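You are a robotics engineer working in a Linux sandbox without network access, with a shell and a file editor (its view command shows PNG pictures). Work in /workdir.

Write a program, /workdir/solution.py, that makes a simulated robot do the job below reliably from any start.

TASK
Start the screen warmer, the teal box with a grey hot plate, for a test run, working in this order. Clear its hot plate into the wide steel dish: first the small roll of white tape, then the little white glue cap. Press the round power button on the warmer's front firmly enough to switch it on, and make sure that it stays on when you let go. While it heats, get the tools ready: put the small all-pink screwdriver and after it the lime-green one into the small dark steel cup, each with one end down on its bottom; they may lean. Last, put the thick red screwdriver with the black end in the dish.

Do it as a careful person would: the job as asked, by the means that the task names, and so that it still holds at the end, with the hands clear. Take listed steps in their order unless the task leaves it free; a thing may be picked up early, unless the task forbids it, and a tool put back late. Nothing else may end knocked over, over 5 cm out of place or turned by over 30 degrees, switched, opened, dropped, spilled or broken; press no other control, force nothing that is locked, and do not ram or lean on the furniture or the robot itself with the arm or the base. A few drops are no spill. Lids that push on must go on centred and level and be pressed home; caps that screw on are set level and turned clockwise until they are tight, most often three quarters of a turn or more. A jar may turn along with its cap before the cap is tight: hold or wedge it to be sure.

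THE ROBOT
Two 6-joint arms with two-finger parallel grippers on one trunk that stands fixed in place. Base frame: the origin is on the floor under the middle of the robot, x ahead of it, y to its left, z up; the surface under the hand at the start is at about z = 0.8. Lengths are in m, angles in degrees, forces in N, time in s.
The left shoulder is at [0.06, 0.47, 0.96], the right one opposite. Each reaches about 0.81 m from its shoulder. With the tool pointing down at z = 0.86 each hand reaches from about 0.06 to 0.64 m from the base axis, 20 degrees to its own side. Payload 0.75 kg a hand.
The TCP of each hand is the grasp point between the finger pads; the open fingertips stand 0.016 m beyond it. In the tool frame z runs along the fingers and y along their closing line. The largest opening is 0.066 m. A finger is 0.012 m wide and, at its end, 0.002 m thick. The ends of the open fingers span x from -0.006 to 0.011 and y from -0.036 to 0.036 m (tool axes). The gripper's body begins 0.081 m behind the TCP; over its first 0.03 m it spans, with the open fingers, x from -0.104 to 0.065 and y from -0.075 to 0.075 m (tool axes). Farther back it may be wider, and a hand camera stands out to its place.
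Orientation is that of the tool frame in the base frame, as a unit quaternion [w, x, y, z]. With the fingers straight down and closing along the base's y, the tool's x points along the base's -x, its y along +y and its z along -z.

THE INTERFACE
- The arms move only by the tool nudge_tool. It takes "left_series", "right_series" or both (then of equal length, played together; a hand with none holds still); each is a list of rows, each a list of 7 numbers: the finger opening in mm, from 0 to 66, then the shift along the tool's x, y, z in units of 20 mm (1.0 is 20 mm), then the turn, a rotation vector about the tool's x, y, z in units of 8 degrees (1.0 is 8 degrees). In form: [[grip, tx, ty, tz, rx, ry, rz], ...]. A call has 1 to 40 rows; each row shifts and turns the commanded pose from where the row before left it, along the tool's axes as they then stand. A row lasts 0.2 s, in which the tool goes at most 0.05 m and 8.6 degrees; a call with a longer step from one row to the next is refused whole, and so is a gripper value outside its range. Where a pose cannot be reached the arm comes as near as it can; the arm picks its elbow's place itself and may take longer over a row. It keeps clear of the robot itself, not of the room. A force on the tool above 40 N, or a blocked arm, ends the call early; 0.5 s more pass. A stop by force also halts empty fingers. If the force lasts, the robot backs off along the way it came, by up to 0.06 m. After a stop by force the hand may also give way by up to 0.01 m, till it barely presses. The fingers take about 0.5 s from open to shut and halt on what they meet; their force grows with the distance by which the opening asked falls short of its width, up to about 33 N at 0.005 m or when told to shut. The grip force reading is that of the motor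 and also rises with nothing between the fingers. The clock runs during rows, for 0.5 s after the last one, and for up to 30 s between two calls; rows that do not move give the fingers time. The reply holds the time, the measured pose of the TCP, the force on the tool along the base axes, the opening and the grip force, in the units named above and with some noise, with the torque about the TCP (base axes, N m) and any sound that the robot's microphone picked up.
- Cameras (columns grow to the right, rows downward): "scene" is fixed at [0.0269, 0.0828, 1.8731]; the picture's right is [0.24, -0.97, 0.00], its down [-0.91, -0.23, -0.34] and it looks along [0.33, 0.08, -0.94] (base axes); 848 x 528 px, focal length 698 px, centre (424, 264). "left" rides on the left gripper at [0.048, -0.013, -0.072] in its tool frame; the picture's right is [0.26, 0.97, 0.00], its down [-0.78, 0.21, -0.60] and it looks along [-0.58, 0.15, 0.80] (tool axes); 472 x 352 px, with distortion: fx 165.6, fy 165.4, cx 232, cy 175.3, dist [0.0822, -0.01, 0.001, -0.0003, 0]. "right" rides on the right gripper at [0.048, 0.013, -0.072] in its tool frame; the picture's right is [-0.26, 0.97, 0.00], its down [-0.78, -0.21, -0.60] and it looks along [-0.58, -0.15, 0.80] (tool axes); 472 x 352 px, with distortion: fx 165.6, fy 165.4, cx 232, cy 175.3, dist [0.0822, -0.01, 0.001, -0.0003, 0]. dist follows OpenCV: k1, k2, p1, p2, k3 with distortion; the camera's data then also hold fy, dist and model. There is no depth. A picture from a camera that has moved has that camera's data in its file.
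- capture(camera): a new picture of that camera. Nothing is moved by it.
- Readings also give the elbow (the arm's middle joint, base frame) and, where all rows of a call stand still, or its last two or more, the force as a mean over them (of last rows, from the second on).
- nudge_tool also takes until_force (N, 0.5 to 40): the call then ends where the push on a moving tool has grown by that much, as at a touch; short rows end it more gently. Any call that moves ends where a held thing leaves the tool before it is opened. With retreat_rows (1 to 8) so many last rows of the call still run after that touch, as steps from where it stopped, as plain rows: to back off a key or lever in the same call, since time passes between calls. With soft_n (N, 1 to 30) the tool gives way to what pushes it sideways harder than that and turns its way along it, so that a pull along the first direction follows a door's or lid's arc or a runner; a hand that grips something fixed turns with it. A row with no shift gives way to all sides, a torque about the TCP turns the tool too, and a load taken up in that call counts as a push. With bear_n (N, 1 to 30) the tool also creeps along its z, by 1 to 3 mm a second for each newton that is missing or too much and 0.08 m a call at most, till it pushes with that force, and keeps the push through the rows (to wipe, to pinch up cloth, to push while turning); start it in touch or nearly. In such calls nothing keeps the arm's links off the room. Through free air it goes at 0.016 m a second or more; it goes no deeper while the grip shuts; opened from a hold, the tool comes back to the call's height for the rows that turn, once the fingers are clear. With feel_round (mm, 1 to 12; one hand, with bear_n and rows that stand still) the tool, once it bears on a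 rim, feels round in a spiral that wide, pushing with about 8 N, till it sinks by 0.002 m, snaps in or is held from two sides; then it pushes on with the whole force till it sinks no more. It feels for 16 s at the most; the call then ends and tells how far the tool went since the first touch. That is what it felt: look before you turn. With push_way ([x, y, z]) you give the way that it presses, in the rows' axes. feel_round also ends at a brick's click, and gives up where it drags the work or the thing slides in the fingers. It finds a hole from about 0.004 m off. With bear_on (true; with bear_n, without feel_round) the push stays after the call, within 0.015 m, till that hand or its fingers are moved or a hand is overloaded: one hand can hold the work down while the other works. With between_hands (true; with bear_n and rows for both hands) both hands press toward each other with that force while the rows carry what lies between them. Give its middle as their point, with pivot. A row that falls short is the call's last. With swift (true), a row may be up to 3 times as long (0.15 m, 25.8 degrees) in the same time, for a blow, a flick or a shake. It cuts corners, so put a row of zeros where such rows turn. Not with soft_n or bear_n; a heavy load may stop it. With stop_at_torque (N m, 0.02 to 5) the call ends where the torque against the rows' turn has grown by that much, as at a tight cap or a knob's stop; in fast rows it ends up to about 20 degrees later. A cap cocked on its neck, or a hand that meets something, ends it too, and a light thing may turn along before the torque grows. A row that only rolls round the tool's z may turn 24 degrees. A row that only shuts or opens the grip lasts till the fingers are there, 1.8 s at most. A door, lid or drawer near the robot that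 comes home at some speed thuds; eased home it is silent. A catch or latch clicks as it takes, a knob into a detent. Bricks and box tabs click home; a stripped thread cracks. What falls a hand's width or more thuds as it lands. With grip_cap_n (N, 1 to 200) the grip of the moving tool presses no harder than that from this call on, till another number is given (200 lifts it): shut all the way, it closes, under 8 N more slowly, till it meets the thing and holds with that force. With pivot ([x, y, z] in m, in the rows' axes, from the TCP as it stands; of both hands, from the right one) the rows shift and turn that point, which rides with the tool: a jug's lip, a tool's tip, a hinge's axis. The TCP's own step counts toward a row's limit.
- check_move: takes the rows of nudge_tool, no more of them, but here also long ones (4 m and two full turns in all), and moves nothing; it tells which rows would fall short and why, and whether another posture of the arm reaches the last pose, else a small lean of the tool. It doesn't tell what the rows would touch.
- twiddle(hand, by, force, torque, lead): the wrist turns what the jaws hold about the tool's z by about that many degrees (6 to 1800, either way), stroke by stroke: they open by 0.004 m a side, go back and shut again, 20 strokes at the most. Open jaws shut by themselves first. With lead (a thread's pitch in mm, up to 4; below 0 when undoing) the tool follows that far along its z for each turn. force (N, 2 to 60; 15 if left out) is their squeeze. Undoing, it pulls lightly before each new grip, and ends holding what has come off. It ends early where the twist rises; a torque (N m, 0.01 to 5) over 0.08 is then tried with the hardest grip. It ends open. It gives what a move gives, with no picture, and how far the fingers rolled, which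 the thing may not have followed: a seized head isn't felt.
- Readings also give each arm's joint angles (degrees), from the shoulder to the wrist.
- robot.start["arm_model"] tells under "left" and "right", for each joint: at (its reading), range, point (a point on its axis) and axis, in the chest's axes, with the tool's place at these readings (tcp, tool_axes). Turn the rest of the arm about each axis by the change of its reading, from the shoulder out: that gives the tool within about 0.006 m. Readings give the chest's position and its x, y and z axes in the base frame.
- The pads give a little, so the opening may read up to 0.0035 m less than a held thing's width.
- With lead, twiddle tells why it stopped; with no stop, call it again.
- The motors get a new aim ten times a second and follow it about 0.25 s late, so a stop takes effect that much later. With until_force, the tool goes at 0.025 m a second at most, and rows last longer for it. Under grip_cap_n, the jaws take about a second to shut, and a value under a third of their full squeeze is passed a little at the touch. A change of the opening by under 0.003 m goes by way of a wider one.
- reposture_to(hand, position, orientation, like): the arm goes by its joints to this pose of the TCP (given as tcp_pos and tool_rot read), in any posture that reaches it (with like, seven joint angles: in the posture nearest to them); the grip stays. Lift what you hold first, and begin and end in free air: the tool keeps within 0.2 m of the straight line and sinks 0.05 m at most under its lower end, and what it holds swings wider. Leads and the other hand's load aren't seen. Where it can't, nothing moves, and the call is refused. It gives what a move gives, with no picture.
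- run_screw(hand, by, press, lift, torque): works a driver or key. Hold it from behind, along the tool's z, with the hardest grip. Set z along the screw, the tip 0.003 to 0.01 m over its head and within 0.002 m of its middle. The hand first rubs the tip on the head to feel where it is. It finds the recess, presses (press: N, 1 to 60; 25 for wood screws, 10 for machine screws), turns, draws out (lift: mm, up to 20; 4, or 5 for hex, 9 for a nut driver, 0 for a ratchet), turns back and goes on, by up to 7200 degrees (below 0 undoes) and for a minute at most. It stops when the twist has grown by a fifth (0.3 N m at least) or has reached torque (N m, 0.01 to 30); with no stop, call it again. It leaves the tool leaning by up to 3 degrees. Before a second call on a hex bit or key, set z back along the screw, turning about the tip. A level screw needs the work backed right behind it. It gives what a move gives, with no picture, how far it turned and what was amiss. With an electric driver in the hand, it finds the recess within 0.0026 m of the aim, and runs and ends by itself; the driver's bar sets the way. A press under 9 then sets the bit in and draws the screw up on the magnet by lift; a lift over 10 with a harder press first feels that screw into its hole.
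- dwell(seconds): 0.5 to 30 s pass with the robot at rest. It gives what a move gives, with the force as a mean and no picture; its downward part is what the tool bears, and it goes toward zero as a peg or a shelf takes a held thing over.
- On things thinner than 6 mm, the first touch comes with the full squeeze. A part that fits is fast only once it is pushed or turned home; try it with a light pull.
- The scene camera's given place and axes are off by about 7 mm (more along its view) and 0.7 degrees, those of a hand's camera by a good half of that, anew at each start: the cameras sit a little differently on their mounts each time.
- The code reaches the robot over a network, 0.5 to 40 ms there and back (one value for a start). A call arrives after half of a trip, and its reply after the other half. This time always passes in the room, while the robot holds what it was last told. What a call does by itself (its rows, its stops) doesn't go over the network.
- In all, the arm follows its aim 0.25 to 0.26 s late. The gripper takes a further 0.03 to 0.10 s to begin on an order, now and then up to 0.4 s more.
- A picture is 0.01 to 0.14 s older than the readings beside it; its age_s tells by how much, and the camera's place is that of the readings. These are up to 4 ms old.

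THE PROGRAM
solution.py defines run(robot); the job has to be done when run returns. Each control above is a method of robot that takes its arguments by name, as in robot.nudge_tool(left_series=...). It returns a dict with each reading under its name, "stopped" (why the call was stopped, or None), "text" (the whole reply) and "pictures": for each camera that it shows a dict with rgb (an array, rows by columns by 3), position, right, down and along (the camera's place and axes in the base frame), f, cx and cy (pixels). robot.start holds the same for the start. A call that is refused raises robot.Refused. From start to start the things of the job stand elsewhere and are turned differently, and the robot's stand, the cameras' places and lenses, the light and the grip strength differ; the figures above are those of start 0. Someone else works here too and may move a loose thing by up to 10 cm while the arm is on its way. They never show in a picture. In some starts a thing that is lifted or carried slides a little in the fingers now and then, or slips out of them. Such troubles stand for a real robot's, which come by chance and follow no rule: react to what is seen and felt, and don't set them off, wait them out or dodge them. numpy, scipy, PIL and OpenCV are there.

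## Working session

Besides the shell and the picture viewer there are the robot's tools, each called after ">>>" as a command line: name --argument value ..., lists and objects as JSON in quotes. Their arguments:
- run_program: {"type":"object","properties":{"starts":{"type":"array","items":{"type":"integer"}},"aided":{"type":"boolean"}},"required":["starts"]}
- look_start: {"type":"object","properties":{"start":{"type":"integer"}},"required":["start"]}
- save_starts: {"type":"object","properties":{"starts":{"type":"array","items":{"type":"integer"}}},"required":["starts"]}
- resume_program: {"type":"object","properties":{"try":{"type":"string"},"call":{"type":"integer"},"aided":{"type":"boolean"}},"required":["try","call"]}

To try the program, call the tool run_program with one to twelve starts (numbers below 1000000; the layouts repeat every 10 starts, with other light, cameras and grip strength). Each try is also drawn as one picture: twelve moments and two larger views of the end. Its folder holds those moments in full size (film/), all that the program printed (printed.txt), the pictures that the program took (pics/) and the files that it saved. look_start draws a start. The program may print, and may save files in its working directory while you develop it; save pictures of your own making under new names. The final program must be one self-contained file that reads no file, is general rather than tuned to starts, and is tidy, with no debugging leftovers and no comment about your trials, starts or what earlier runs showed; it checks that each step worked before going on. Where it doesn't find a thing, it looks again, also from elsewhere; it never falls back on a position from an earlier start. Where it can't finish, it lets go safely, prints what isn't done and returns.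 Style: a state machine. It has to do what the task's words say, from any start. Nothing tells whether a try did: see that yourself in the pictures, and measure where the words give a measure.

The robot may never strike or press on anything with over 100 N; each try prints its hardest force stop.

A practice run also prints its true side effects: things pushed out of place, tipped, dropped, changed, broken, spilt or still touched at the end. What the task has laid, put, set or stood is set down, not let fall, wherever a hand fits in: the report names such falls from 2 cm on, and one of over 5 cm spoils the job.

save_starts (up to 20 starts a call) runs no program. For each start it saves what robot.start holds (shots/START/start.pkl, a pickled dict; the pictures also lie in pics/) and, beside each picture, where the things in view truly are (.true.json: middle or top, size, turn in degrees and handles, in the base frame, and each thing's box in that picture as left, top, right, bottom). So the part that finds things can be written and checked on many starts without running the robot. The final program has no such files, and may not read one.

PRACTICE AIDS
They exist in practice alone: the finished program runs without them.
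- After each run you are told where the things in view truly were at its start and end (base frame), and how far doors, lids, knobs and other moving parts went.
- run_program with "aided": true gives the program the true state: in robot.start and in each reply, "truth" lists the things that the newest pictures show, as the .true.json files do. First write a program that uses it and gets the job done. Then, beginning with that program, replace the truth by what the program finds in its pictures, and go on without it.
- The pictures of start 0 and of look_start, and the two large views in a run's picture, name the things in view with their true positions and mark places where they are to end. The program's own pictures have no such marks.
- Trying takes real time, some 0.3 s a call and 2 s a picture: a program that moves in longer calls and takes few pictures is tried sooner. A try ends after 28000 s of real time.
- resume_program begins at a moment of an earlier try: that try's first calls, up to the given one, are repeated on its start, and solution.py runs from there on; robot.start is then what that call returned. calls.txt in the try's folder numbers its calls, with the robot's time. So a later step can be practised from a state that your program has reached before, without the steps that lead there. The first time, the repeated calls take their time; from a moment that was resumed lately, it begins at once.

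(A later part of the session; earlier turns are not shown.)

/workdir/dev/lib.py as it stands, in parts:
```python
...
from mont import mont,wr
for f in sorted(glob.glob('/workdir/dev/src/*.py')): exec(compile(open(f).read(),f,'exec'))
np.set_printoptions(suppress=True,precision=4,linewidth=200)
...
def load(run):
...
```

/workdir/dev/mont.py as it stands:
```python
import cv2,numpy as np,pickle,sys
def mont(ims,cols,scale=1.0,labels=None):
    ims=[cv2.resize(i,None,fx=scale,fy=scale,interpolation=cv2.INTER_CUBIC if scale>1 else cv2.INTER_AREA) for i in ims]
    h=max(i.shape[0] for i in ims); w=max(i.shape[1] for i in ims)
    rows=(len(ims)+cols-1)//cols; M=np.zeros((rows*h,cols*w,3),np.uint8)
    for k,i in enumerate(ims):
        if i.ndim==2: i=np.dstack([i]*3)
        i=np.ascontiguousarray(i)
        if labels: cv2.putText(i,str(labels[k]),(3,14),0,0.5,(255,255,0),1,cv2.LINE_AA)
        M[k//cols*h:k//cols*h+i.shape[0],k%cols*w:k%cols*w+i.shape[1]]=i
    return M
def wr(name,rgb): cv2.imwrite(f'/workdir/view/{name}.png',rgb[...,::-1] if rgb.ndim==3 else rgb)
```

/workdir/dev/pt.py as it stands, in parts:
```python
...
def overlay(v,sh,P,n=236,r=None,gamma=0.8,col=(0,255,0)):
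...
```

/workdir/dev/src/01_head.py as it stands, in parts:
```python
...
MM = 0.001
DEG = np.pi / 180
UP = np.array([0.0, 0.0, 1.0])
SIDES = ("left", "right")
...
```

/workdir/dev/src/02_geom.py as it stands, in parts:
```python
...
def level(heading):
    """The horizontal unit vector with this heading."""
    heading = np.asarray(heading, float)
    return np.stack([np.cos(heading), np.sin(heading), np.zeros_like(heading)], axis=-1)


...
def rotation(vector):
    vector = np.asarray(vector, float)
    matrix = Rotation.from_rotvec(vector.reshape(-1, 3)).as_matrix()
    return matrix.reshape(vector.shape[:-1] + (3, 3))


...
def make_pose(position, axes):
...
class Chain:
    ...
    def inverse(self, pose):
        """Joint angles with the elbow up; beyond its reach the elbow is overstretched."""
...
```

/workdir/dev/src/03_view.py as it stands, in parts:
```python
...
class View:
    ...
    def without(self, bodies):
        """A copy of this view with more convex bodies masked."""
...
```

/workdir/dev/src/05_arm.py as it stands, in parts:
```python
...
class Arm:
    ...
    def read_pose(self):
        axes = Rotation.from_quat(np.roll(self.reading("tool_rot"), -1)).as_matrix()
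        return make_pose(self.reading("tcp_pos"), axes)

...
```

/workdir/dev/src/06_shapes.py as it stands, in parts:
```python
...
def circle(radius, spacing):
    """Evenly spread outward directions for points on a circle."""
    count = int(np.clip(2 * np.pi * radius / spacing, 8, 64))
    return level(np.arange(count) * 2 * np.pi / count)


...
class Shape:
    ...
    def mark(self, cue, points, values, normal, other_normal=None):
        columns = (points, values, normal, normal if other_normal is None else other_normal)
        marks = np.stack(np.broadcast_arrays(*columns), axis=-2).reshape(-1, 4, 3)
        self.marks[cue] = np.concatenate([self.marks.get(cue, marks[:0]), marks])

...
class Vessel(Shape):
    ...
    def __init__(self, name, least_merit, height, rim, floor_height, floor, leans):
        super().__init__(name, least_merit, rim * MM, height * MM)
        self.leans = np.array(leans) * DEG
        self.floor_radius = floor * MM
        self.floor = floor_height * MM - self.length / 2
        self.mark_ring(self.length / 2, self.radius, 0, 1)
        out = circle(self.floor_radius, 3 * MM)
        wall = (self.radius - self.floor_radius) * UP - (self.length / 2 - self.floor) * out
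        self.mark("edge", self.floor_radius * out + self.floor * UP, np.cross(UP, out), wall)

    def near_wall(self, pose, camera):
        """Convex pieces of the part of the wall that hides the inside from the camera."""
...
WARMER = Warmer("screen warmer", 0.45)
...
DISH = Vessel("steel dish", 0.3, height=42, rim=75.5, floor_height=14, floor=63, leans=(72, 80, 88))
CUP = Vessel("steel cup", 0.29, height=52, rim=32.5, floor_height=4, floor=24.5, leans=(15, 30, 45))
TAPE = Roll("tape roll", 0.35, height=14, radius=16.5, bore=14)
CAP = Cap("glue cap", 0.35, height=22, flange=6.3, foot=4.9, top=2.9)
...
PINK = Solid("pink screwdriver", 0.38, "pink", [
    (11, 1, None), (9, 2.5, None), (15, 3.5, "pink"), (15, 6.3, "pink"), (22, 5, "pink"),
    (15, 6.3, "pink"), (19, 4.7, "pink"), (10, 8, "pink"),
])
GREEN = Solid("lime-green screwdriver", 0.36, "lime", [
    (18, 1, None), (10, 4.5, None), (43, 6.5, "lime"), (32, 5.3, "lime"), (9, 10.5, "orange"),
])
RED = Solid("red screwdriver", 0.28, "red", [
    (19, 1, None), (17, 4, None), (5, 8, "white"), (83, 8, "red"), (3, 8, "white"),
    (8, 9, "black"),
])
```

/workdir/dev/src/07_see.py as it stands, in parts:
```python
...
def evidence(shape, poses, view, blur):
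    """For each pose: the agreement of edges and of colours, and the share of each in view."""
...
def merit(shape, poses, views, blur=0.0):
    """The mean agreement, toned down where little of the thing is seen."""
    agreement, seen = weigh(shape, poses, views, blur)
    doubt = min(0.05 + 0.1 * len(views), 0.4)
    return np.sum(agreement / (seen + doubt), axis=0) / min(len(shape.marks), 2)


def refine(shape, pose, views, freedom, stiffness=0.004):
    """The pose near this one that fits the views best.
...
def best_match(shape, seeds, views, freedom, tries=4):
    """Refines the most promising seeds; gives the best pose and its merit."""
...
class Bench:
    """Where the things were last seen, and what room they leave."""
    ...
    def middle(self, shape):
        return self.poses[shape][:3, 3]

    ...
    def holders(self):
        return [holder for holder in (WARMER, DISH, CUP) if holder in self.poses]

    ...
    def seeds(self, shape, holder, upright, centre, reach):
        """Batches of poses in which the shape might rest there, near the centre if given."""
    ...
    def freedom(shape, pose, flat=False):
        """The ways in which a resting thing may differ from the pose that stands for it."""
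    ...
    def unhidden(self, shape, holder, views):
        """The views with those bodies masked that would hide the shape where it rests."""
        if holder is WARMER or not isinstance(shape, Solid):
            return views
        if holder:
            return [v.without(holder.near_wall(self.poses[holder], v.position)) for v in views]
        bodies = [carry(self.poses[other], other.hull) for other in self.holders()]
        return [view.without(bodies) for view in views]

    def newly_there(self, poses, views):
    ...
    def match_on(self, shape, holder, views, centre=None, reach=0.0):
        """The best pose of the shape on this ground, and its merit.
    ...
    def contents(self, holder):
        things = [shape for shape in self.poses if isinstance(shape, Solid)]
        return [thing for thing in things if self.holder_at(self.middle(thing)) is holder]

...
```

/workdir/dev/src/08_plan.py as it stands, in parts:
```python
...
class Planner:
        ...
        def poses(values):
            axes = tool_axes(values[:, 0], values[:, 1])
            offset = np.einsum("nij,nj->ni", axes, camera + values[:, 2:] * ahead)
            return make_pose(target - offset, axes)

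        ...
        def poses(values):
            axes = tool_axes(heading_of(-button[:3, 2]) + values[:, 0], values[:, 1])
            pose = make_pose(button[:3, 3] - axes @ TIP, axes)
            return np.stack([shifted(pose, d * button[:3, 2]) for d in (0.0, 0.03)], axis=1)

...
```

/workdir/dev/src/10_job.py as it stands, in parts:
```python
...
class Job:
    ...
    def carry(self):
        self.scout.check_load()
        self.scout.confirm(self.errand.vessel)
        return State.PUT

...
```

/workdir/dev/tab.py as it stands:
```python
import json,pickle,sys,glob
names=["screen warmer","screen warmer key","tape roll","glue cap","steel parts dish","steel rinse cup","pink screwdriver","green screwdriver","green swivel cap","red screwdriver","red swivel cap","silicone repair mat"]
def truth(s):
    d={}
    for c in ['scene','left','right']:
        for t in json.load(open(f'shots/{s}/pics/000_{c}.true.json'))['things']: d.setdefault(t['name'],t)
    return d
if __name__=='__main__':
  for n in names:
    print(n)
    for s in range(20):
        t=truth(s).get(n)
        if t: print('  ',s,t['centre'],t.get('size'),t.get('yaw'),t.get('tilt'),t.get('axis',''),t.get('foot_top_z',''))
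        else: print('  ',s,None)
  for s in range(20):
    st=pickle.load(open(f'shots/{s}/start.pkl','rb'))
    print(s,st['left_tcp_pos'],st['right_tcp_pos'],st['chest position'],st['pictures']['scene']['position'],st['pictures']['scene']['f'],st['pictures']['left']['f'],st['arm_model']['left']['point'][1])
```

```bash
cd /workdir && python3 - <<'E'
exec(open('/workdir/dev/lib.py').read())
d,vs,rig=load('009_start2')
s=d['start']
for side in SIDES: print(side,s[side+'_tcp_pos'],s[side+'_joint angles'])
for i,(n,k,r) in enumerate(d['calls'][:6]):
    print(i+1,n,list(k),len(k.get('left_series',k.get('right_series',[]))),r.get('clock'),r['stopped'],r.get('right_tcp_pos'),r.get('right_joint angles'),r.get('right_force'))
rig.calibration.values[:]=0; rig.readings=s
a=rig.arms['right']; P=a.read_pose()
for i,row in enumerate(d['calls'][0][1]['right_series']):
    P=P@make_pose(np.array(row[1:4])*.02,rotation(np.array(row[4:])*8*DEG))
    if i%3==0 or i>31: print(i+1,P[:3,3],(a.chain.inverse(P)/DEG).round(1))
print(a.chain.limits/DEG)
for st in range(20):
    try:
        s=pickle.load(open(f'shots/{st}/start.pkl','rb')); print(st,s['left_tcp_pos'],s['left_joint angles'],s['right_tcp_pos'],s['right_joint angles'])
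    except Exception as e: pass
E
```

```text
left [0.2858, 0.339, 1.1572] [30.2, -15.5, 0.0, 87.7, -0.1, 108.3, 30.1]
right [0.2894, 0.0156, 1.0358] [64.7, 52.5, 0.0, 9.7, 0.0, 118.6, 64.6]
1 nudge_tool ['right_series'] 35 8.1 stopped in row 35 (right hand): the arm was blocked; the commanded pose is now the measured one [0.3094, -0.897, 1.1401] [-60.9, 44.8, 0.0, 1.4, 3.6, 126.8, 5.0] [-0.7, -1.8, -0.4]
2 dwell ['seconds'] 0 9.6 None [0.3094, -0.8969, 1.1401] [-60.9, 44.8, 0.0, 1.4, 3.6, 126.8, 5.0] [-0.4, -2.1, -0.1]
3 nudge_tool ['right_series'] 2 10.6 None [0.3116, -0.9007, 1.1341] [-60.9, 44.1, 0.0, 4.5, 3.6, 125.0, 5.1] [-6.2, 11.1, -16.9]
4 nudge_tool ['right_series'] 3 11.7 None [0.3116, -0.9007, 1.1342] [-60.9, 44.0, 0.0, 4.6, 3.6, 125.0, 5.1] [-6.1, 9.3, -17.0]
5 nudge_tool ['right_series'] 3 12.9 None [0.2962, -0.8728, 1.1799] [-61.0, 36.3, 0.0, 9.1, 4.1, 126.6, 5.1] [0.7, -0.3, -9.0]
6 nudge_tool ['right_series'] 10 15.4 None [0.2779, -0.8414, 1.2042] [-61.1, 26.2, 0.0, 22.1, 4.1, 125.7, 5.3] [10.8, -19.4, 16.7]
1 [0.2896 0.0159 1.0324] [ 64.7  50.6  14.1   0.1 116.2  64.6]
4 [0.2899 0.0166 0.9867] [ 64.7  49.   26.8   0.1 109.4  64.5]
7 [ 0.3608 -0.0411  0.9949] [ 54.9  43.5  35.5   0.  106.8  59.6]
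10 [ 0.4307 -0.1287  1.02  ] [ 42.6  36.6  43.1   0.  105.4  53.4]
13 [ 0.4762 -0.2315  1.043 ] [ 29.8  29.5  50.9   0.  104.   47.1]
16 [ 0.4926 -0.343   1.0632] [ 16.4  22.   59.1   0.  102.6  40.4]
19 [ 0.477  -0.4546  1.0797] [  2.1  14.   67.8  -0.  101.   33.3]
22 [ 0.4317 -0.5514  1.091 ] [-12.3   6.   76.7  -0.   99.4  26.1]
25 [ 0.3652 -0.6243  1.0965] [-26.8  -2.1  85.5  -0.   97.8  18.9]
28 [ 0.2872 -0.6696  1.0961] [-41.2 -10.1  94.4  -0.   96.2  11.7]
31 [ 0.2077 -0.6873  1.0897] [-55.7 -18.2 103.3  -0.   94.7   4.5]
33 [ 0.1667 -0.6862  1.0836] [-63.7 -22.6 108.1  -0.1  93.8   0.5]
34 [ 0.1595 -0.6853  1.0823] [-65.1 -23.4 109.   -0.1  93.6  -0.2]
35 [ 0.1595 -0.6853  1.0823] [-65.1 -23.4 109.   -0.1  93.6  -0.2]
[[-175.     175.   ]
 [-104.      70.   ]
 [  11.233  178.   ]
 [-175.     175.   ]
 [   0.     126.   ]
 [-175.     175.   ]]
0 [0.3523, 0.4593, 1.1252] [2.1, -11.1, 0.0, 89.8, -0.1, 102.0, 2.0] [0.2901, 0.0129, 1.0362] [64.5, 47.7, 0.0, 19.1, 0.0, 114.0, 64.4]
1 [0.2836, 0.3079, 1.1688] [35.9, -12.0, 0.0, 82.0, 0.1, 110.5, 35.9] [0.3961, -0.4693, 1.0368] [0.0, -3.9, 0.0, 99.0, 0.2, 85.4, -0.2]
2 [0.2858, 0.339, 1.1572] [30.2, -15.5, 0.0, 87.7, -0.1, 108.3, 30.1] [0.2894, 0.0156, 1.0358] [64.7, 52.5, 0.0, 9.7, 0.0, 118.6, 64.6]
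3 [0.3103, 0.4503, 1.0642] [4.5, -20.1, 0.0, 109.8, 0.0, 90.8, 4.3] [0.3961, -0.4694, 1.0373] [0.1, -4.0, 0.0, 99.0, 0.0, 85.4, -0.1]
4 [0.335, 0.3871, 1.0753] [16.7, -13.2, 0.0, 101.4, 0.0, 92.4, 16.7] [0.2892, 0.0153, 1.0358] [64.7, 50.3, 0.0, 14.0, 0.1, 116.4, 64.6]
5 [0.2879, 0.3042, 1.1576] [36.1, -11.7, 0.0, 83.9, 0.0, 108.2, 36.0] [0.396, -0.4703, 1.0367] [0.0, -3.9, 0.0, 99.1, 0.0, 85.3, 0.1]
6 [0.2446, 0.3795, 1.1162] [26.1, -27.7, 0.0, 105.7, 0.0, 102.4, 26.0] [0.2899, 0.0049, 1.0357] [64.2, 42.3, 0.0, 29.5, 0.0, 109.1, 64.1]
7 [0.3251, 0.3958, 1.0933] [15.5, -15.4, 0.0, 100.0, 0.1, 95.7, 15.4] [0.3959, -0.4696, 1.0365] [0.1, -3.9, 0.0, 99.0, 0.0, 85.4, 0.2]
8 [0.3375, 0.3519, 1.1373] [23.1, -8.9, 0.0, 85.1, -0.1, 104.3, 23.0] [0.3956, -0.47, 1.0366] [0.1, -3.9, 0.0, 99.1, -0.1, 85.4, 0.2]
9 [0.2983, 0.4262, 1.1356] [10.4, -20.2, 0.0, 96.1, 0.0, 104.5, 10.4] [0.3958, -0.4703, 1.037] [-0.1, -4.0, 0.0, 99.1, 0.1, 85.4, 0.1]
10 [0.3617, 0.4382, 1.1439] [6.0, -8.3, 0.0, 83.3, -0.1, 105.6, 5.9] [0.2899, 0.0029, 1.0363] [64.0, 41.3, 0.0, 31.3, 0.0, 108.3, 64.0]
11 [0.3163, 0.3734, 1.12] [20.6, -14.9, 0.0, 94.5, 0.1, 100.9, 20.5] [0.396, -0.4692, 1.0367] [0.1, -3.9, 0.0, 99.0, 0.2, 85.4, -0.2]
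12 [0.3341, 0.471, 1.0847] [-0.1, -15.7, 0.0, 101.9, -0.1, 94.2, -0.1] [0.3959, -0.47, 1.0368] [0.1, -3.9, 0.0, 99.0, -0.1, 85.4, -0.2]
13 [0.1737, 0.8102, 1.057] [-71.5, 0.5, 0.0, 90.0, -0.1, 90.5, -71.5] [0.3963, -0.4695, 1.0377] [0.1, -3.9, 0.0, 98.9, 0.1, 85.4, -0.1]
14 [0.2845, 0.3459, 1.1617] [28.9, -16.0, 0.0, 87.2, 0.0, 109.3, 28.9] [0.3962, -0.4707, 1.0368] [-0.1, -3.9, 0.0, 99.0, -0.1, 85.4, -0.2]
15 [0.2898, 0.3502, 1.0824] [27.6, -18.6, 0.0, 105.0, 0.0, 93.9, 27.4] [0.396, -0.4705, 1.0367] [0.0, -3.9, 0.0, 99.1, 0.0, 85.3, 0.1]
16 [0.2965, 0.365, 1.0651] [24.0, -18.7, 0.0, 108.4, 0.0, 90.7, 23.9] [0.2901, 0.0022, 1.036] [64.0, 40.9, 0.0, 32.1, 0.1, 107.9, 63.9]
17 [0.3263, 0.3558, 1.1104] [23.1, -12.3, 0.0, 93.8, 0.1, 98.9, 23.0] [0.2894, 0.0141, 1.0358] [64.6, 48.6, 0.0, 17.4, 0.1, 114.9, 64.5]
18 [0.3157, 0.3386, 1.0877] [27.2, -13.1, 0.0, 98.9, 0.0, 94.7, 27.1] [0.2897, 0.0053, 1.036] [64.2, 42.4, 0.0, 29.2, 0.0, 109.3, 64.0]
19 [0.3331, 0.431, 1.1422] [8.2, -13.6, 0.0, 88.9, -0.1, 105.2, 8.1] [0.3955, -0.47, 1.0369] [-0.1, -4.0, 0.0, 99.1, 0.2, 85.4, 0.1]
```

```bash
cd /workdir && cat dev/tplan.py && python3 - <<'E'
exec(open('/workdir/dev/lib.py').read()); exec(open('/workdir/dev/pt.py').read())
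for run in ('009_start0','009_start1','009_start2'):
    d,vs,rig=load(run); b=Bench(); by={s.name:s for s in (WARMER,DISH,CUP,TAPE,CAP,PINK,GREEN,RED)}
    for name,pose,q,idx in d['stash']:
        if name not in by or pose is None: continue
        sh=by[name]
        if sh is CUP and b.poses.get(CUP) is not None and b.contents(CUP) and np.linalg.norm(pose[:3,3]-b.middle(CUP))<0.01:
            views=[vs[i] for i in idx]
            if len(views)<5:
                m=[v.without([carry(b.poses[t],t.hull) for t in b.contents(CUP)]) for v in views]
                print(run,idx,len(b.contents(CUP)),round(q,2),'masked',refine(CUP,pose,m,b.freedom(CUP,pose))[1].round(2),[merit(CUP,pose[None],[v])[0].round(2) for v in m])
        if q>=sh.least_merit or q==-1: b.poses[sh]=pose
        if len(idx)==1 and vs[idx[0]].camera!='scene' and isinstance(sh,Solid) and vs[idx[0]].readings[vs[idx[0]].camera+'_grip_force']>3:
            print('   load',name,idx,round(q,2),evidence(sh,pose[None],vs[idx[0]],0)[...,0].round(2).tolist())
E
```

```text
exec(open('/workdir/dev/lib.py').read())
exec(open('/workdir/dev/pt.py').read())
import time
d,vs,rig=load('005')
def report(T):
    P=T.planner; tools,depth=T.grasp_poses(T.grasp[None]); held=T.held(tools,T.grasp[None]); st=T.place_stops(T.placement[None],held)[0]
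    def o(p): return f'tilt {180-lean_of(p)/DEG:.0f} zhead {heading_of(p[:3,2])/DEG:.0f} xhead {heading_of(-p[:3,0])/DEG:.0f} yslope {np.arcsin(p[2,1])/DEG:.0f} m {P.chain.margin(P.chain.inverse(p))/DEG:.0f}'
    print('   grasp s',round((T.grasp[0]+T.thing.length/2)*1e3),'ang',round(T.grasp[1]/DEG),'depth',(depth*1e3).round(1),o(tools[0]),'room',(P.room(tools,T.opening(GRASP_GAP),T.thing)*1e3).round(),end='')
    print('   place',(T.placement*[1e3,1e3,57.3,57.3,57.3]).round(),o(st[0]),'room',(P.room(st,T.opening(RELEASE_GAP),T.thing)*1e3).round(),'m',round((P.chain.margin(P.chain.inverse(st))/DEG).min()),end='')
    pl=T.placed(T.placement[None])[0,0]; sk=carry(pl,T.thing.skin)
    print('   wall',round(T.bench.distance(sk,[T.vessel])*1e3),'others',round(T.bench.distance(sk,P.others(T.thing,T.vessel))*1e3))
    return pl
if __name__=='__main__':
  for s in map(int,sys.argv[1:]):
    B=Bench(); B.poses=nominal(s); del B.poses[BUTTON]; print('start',s,B.middle(CUP))
    if s!=int(sys.argv[1]): B.poses.update(keep)
    for th,ve,side in [(TAPE,DISH,'left'),(CAP,DISH,'left'),(PINK,CUP,'right'),(GREEN,CUP,'left'),(RED,DISH,'left')][0 if s==int(sys.argv[1]) else 2:]:
        t=time.process_time(); Ts=[Transfer(Planner(rig.arms[side],B),th,ve,f) for f in (0,1)]; c=[T.plan() for T in Ts]; T=Ts[np.argmin(c)]; print(th.name,np.round(c,2),f'{time.process_time()-t:.1f}s',end='')
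        B.poses[th]=report(T)
    keep={k:B.poses[k] for k in (TAPE,CAP)}
   load tape roll [27] 0.43 [[0.3, 0.31], [0.59, 0.6]]
   load tape roll [30] 0.47 [[0.34, 0.33], [0.61, 0.6]]
   load glue cap [51] 0.45 [[0.19, 0.51], [0.38, 0.83]]
   load glue cap [54] 0.53 [[0.14, 0.41], [0.34, 0.42]]
   load pink screwdriver [73] 0.54 [[0.17, 0.31], [0.36, 0.32]]
   load pink screwdriver [76] 0.45 [[0.19, 0.26], [0.44, 0.35]]
009_start0 [78, 79, 80] 1 0.38 masked 0.4 [np.float64(0.41), np.float64(0.4), np.float64(0.34)]
   load lime-green screwdriver [87] 0.61 [[0.22, 0.49], [0.38, 0.49]]
009_start0 [88] 1 0.38 masked 0.48 [np.float64(0.44)]
   load lime-green screwdriver [90] 0.54 [[0.16, 0.47], [0.4, 0.49]]
009_start0 [92, 93, 94] 2 0.28 masked 0.29 [np.float64(0.31), np.float64(0.26), np.float64(0.0)]
009_start0 [95] 2 0.3 masked 0.36 [np.float64(0.34)]
009_start0 [96, 97, 98] 2 0.24 masked 0.28 [np.float64(0.32), np.float64(0.27), np.float64(0.02)]
009_start0 [125, 126, 127] 2 0.27 masked 0.36 [np.float64(0.34), np.float64(0.37), np.float64(0.28)]
009_start0 [128] 2 0.27 masked 0.33 [np.float64(0.33)]
009_start0 [129, 130, 131] 2 0.26 masked 0.36 [np.float64(0.3), np.float64(0.37), np.float64(0.3)]
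009_start0 [148, 149, 150] 2 0.3 masked 0.34 [np.float64(0.45), np.float64(0.26), np.float64(0.0)]
   load red screwdriver [157] 0.45 [[0.13, 0.37], [0.48, 0.41]]
   load red screwdriver [160] 0.49 [[0.14, 0.35], [0.45, 0.39]]
009_start0 [165, 166, 167] 2 0.29 masked 0.37 [np.float64(0.49), np.float64(0.25), np.float64(0.0)]
   load tape roll [27] 0.49 [[0.3, 0.38], [0.59, 0.57]]
   load tape roll [30] 0.46 [[0.34, 0.3], [0.6, 0.56]]
   load glue cap [41] 0.54 [[0.17, 0.26], [0.3, 0.27]]
   load glue cap [44] 0.59 [[0.21, 0.47], [0.36, 0.52]]
   load pink screwdriver [59] 0.65 [[0.27, 0.55], [0.46, 0.56]]
   load pink screwdriver [62] 0.63 [[0.27, 0.51], [0.46, 0.56]]
009_start1 [64, 65, 66] 1 0.38 masked 0.47 [np.float64(0.45), np.float64(0.43), np.float64(0.45)]
   load lime-green screwdriver [73] 0.62 [[0.21, 0.52], [0.4, 0.52]]
009_start1 [74] 1 0.4 masked 0.56 [np.float64(0.49)]
   load lime-green screwdriver [76] 0.63 [[0.23, 0.56], [0.42, 0.57]]
009_start1 [78, 79, 80] 2 0.34 masked 0.47 [np.float64(0.46), np.float64(0.47), np.float64(0.37)]
009_start1 [85, 86, 87] 2 0.32 masked 0.43 [np.float64(0.46), np.float64(0.39), np.float64(0.2)]
   load red screwdriver [94] 0.37 [[0.21, 0.15], [0.4, 0.36]]
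   load red screwdriver [97] 0.35 [[0.11, 0.19], [0.18, 0.32]]
   load red screwdriver [98] 0.43 [[0.11, 0.2], [0.18, 0.32]]
   load red screwdriver [107] 0.33 [[0.17, 0.13], [0.36, 0.31]]
   load red screwdriver [110] 0.26 [[0.16, 0.07], [0.35, 0.3]]
009_start1 [115, 116, 117] 2 0.32 masked 0.44 [np.float64(0.47), np.float64(0.39), np.float64(0.2)]
   load tape roll [27] 0.57 [[0.34, 0.44], [0.61, 0.56]]
   load tape roll [30] 0.65 [[0.39, 0.52], [0.62, 0.56]]
   load glue cap [41] 0.19 [[0.16, 0.0], [0.31, 0.0]]
   load glue cap [44] 0.5 [[0.15, 0.37], [0.42, 0.39]]
   load pink screwdriver [59] 0.65 [[0.26, 0.52], [0.42, 0.53]]
   load pink screwdriver [62] 0.61 [[0.24, 0.51], [0.43, 0.53]]
009_start2 [64, 65, 66] 1 0.42 masked 0.47 [np.float64(0.48), np.float64(0.4), np.float64(0.47)]
   load lime-green screwdriver [73] 0.6 [[0.18, 0.46], [0.37, 0.46]]
009_start2 [74] 1 0.47 masked 0.57 [np.float64(0.56)]
   load lime-green screwdriver [76] 0.56 [[0.16, 0.45], [0.37, 0.46]]
009_start2 [78, 79, 80] 2 0.33 masked 0.39 [np.float64(0.38), np.float64(0.37), np.float64(0.34)]
   load red screwdriver [87] 0.47 [[0.14, 0.32], [0.44, 0.35]]
   load red screwdriver [90] 0.46 [[0.14, 0.3], [0.44, 0.35]]
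009_start2 [95, 96, 97] 2 0.3 masked 0.38 [np.float64(0.51), np.float64(0.27), np.float64(0.07)]
```

```bash
cd /workdir && python3 - <<'E'
exec(open('/workdir/dev/lib.py').read()); exec(open('/workdir/dev/pt.py').read())
ims=[]
for run,ids in (('009_start0',(74,92,93,96,97)),('009_start1',(60,78,79,85,86)),('009_start2',(60,78,79,95,96))):
    d,vs,rig=load(run)
    P=[p for n,p,q,i in d['stash'] if n==CUP.name and p is not None and q>.3][2]
    for i in ids: ims.append(overlay(vs[i],CUP,P,n=280,r=0.075,gamma=.7))
wr('a',mont(ims,5))
E
```

```text
(no output)
```

View /workdir/view/a.png

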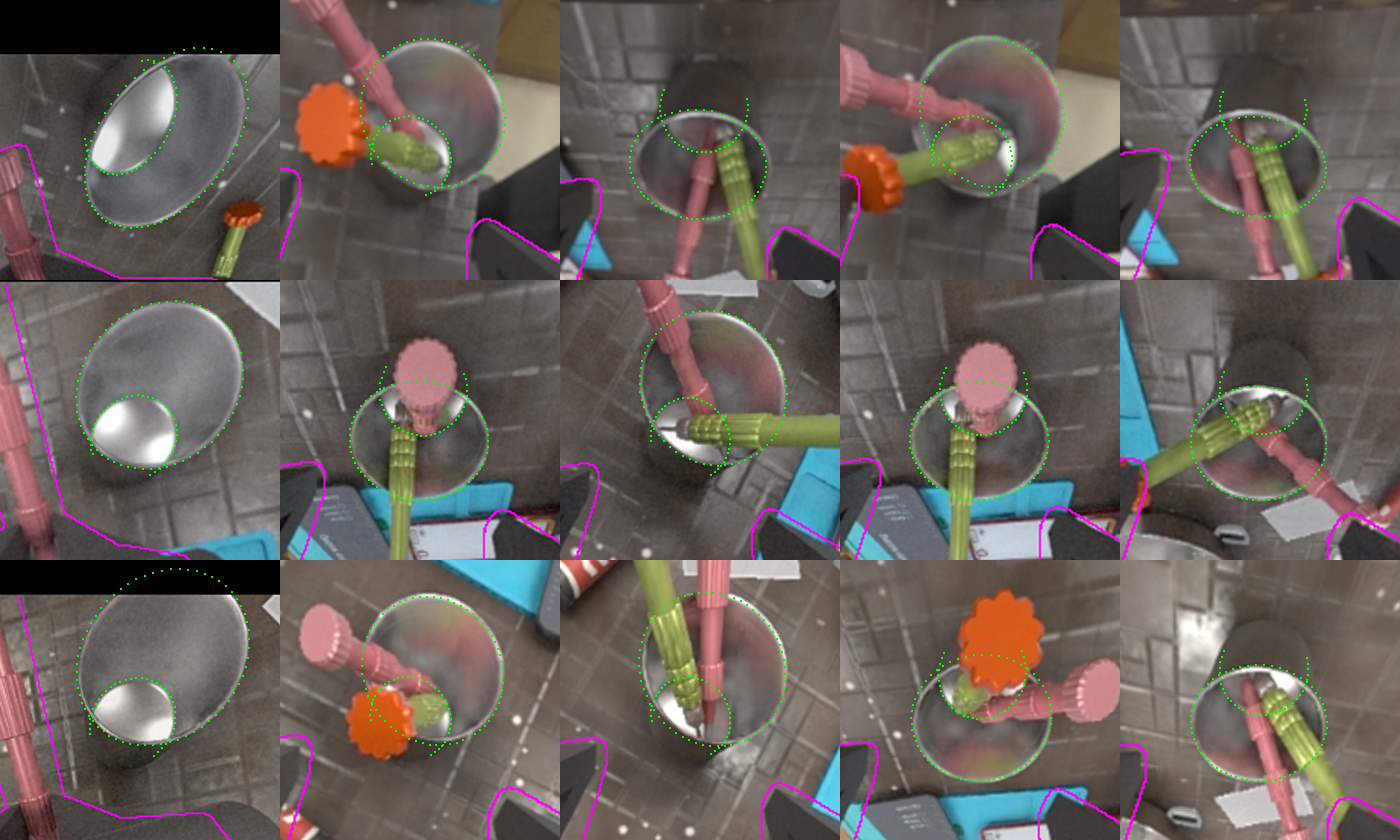

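```bash
cd /workdir && python3 - <<'E'
import re
def sub(f,a,b,n=1):
    p='dev/src/'+f; s=open(p).read(); assert s.count(a)==n,(f,a,s.count(a)); open(p,'w').write(s.replace(a,b))
sub('06_shapes.py','''        out = circle(self.floor_radius, 3 * MM)
        wall = (self.radius - self.floor_radius) * UP - (self.length / 2 - self.floor) * out
        self.mark("edge", self.floor_radius * out + self.floor * UP, np.cross(UP, out), wall)
''','''        # The floor's edge shows only where the camera sees it over the near part of the rim.
        out = circle(self.floor_radius, 3 * MM)
        edge = self.floor_radius * out + self.floor * UP
        to_rim = np.sqrt(self.radius**2 - edge[:, 1:2] ** 2) - edge[:, :1]
        over_rim = to_rim * UP - (self.length / 2 - self.floor) * level(0.0)
        self.mark("edge", edge, np.cross(UP, out), over_rim)
''')
sub('07_see.py','''        if holder is WARMER or not isinstance(shape, Solid):
            return views
        if holder:
            return [v.without(holder.near_wall(self.poses[holder], v.position)) for v in views]
        bodies = [carry(self.poses[other], other.hull) for other in self.holders()]
        return [view.without(bodies) for view in views]
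''','''        if isinstance(shape, Vessel):
            others = [thing for thing in self.contents(shape) if thing.slender]
        elif isinstance(holder, Vessel):
            return [v.without(holder.near_wall(self.poses[holder], v.position)) for v in views]
        elif holder or shape is WARMER:
            return views
        else:
            others = self.holders()
        bodies = [carry(self.poses[other], other.hull) for other in others]
        return [view.without(bodies) for view in views]
''')
E
cat > dev/t3.py <<'E'
exec(open('/workdir/dev/lib.py').read()); exec(open('/workdir/dev/pt.py').read())
for run in sys.argv[1:]:
    d,vs,rig=load(run); b=Bench(); b.first_view=vs[0]; by={s.name:s for s in (WARMER,DISH,CUP,TAPE,CAP,PINK,GREEN,RED)}
    for name,pose,q,idx in d['stash']:
        if name not in by or pose is None: continue
        sh=by[name]
        if sh in (CUP,DISH) and (sh not in b.poses or np.linalg.norm(pose[:3,3]-b.middle(sh))<0.01):
            views=[vs[i] for i in idx]
            if len(views)<5 and (sh is CUP or len(views)==3):
                P,m=b.match_on(sh,None,views,pose[:3,3],0.01)
                c=b.unhidden(sh,None,views); s=np.concatenate(list(b.seeds(sh,None,True,pose[:3,3],0.13))); s=s[np.linalg.norm(s[:,:2,3]-pose[:2,3],axis=1)>0.02]
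                F,f=best_match(sh,s,c,b.freedom)
                print(run,name[6:],idx,len(b.contents(sh)),'old',round(q,2),'new',round(m,2),((P-pose)[:3,3]*1e3).round(1),'false',round(f,2),((F-pose)[:3,3]*1e3).round())
        if q>=sh.least_merit or q==-1: b.poses[sh]=pose
E
python3 dev/t3.py 009_start0 > /tmp/o0 & python3 dev/t3.py 009_start1 009_start2 >/tmp/o1; wait; cat /tmp/o0 /tmp/o1 | sed -e 's/  */ /g; s/009_start//'
```

```text
0 cup [0] 0 old 0.46 new 0.46 [-0.9 -0.1 2.8] false 0.15 [-24. 2. 2.]
0 dish [32, 33, 34] 1 old 0.55 new 0.54 [0. 0. 0.1] false 0.18 [ 3. 18. 3.]
0 dish [56, 57, 58] 2 old 0.54 new 0.54 [-0. 0. 0.] false 0.18 [ 3. 17. 3.]
0 cup [74] 0 old 0.44 new 0.59 [ 0.7 1. -2.2] false 0.21 [-29. 53. 5.]
0 cup [78, 79, 80] 1 old 0.38 new 0.45 [-0. -0. 0.] false 0.19 [ 97. -121. 4.]
0 cup [88] 1 old 0.38 new 0.53 [-0.2 1.6 2.4] false 0.26 [-28. -80. 4.]
0 cup [92, 93, 94] 2 old 0.28 new 0.32 [ 1.1 -0.7 -0.7] false 0.18 [-56. 93. 1.]
0 cup [95] 2 old 0.3 new 0.35 [-1.1 0.3 2.3] false 0.14 [ -37. -134. 3.]
0 cup [96, 97, 98] 2 old 0.24 new 0.35 [0.1 0.4 0.6] false 0.17 [-56. 96. 4.]
0 cup [125, 126, 127] 2 old 0.27 new 0.4 [ 1.1 1.6 -2.2] false 0.19 [ 113. -137. 7.]
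0 cup [128] 2 old 0.27 new 0.32 [-0.8 -0. 2.5] false 0.17 [18. -5. 2.]
0 cup [129, 130, 131] 2 old 0.26 new 0.39 [ 0.1 -0.1 -0.7] false 0.2 [ 107. -126. 3.]
0 cup [148, 149, 150] 2 old 0.3 new 0.41 [0.6 0.5 0.5] false 0.13 [-56. 96. 2.]
0 dish [162, 163, 164] 3 old 0.53 new 0.54 [-0. -0. 0.] false 0.16 [ 1. 20. -0.]
0 cup [165, 166, 167] 2 old 0.29 new 0.4 [ 1.3 -0.4 -0.6] false 0.21 [ 115. -105. 4.]
1 cup [0] 0 old 0.55 new 0.54 [ 0. -0.1 -0.3] false 0.18 [ 47. -130. 0.]
1 dish [32, 33, 34] 1 old 0.58 new 0.58 [-0.1 0. 0. ] false 0.17 [ 7. 17. 3.]
1 dish [46, 47, 48] 2 old 0.58 new 0.58 [-0. -0. -0.] false 0.18 [ 3. 17. 3.]
1 cup [60] 0 old 0.61 new 0.67 [ 0.2 0.3 -0.6] false 0.22 [ 59. -120. -6.]
1 cup [64, 65, 66] 1 old 0.38 new 0.5 [ 0.2 0.3 -0.1] false 0.18 [120. -72. 6.]
1 cup [74] 1 old 0.4 new 0.66 [-0.2 1.4 2.9] false 0.27 [-91. -62. 7.]
1 cup [78, 79, 80] 2 old 0.34 new 0.53 [-0.1 0.1 0.1] false 0.18 [117. 27. 1.]
1 cup [85, 86, 87] 2 old 0.32 new 0.49 [0.2 0.1 0.5] false 0.19 [-45. -46. 1.]
1 dish [112, 113, 114] 3 old 0.56 new 0.57 [ 0. 0. -0.1] false 0.17 [ 3. 18. 3.]
1 cup [115, 116, 117] 2 old 0.32 new 0.49 [ 0. -0. 0.4] false 0.2 [-46. -46. 1.]
2 cup [0] 0 old 0.53 new 0.52 [-0. -0. -0.2] false 0.17 [-128. -23. -0.]
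2 dish [32, 33, 34] 1 old 0.56 new 0.56 [-0.1 -0. 0. ] false 0.17 [10. 17. -2.]
2 dish [46, 47, 48] 2 old 0.56 new 0.56 [-0.1 -0. 0. ] false 0.17 [ 9. 17. -2.]
2 cup [60] 0 old 0.41 new 0.59 [ 0.7 0.6 -1.8] false 0.21 [ 12. -94. 2.]
2 cup [64, 65, 66] 1 old 0.42 new 0.51 [-0. 0. 0.] false 0.16 [65. 7. -0.]
2 cup [74] 1 old 0.47 new 0.63 [ 0.1 -0.3 -0.4] false 0.34 [ 13. -105. -1.]
2 cup [78, 79, 80] 2 old 0.33 new 0.44 [-0. 0.2 0. ] false 0.19 [123. -93. -2.]
2 dish [92, 93, 94] 3 old 0.52 new 0.53 [ 0.1 -0. -0.2] false 0.16 [ 7. 4. -0.]
2 cup [95, 96, 97] 2 old 0.3 new 0.43 [0. 0.6 0.2] false 0.23 [ 10. -101. -1.]
```

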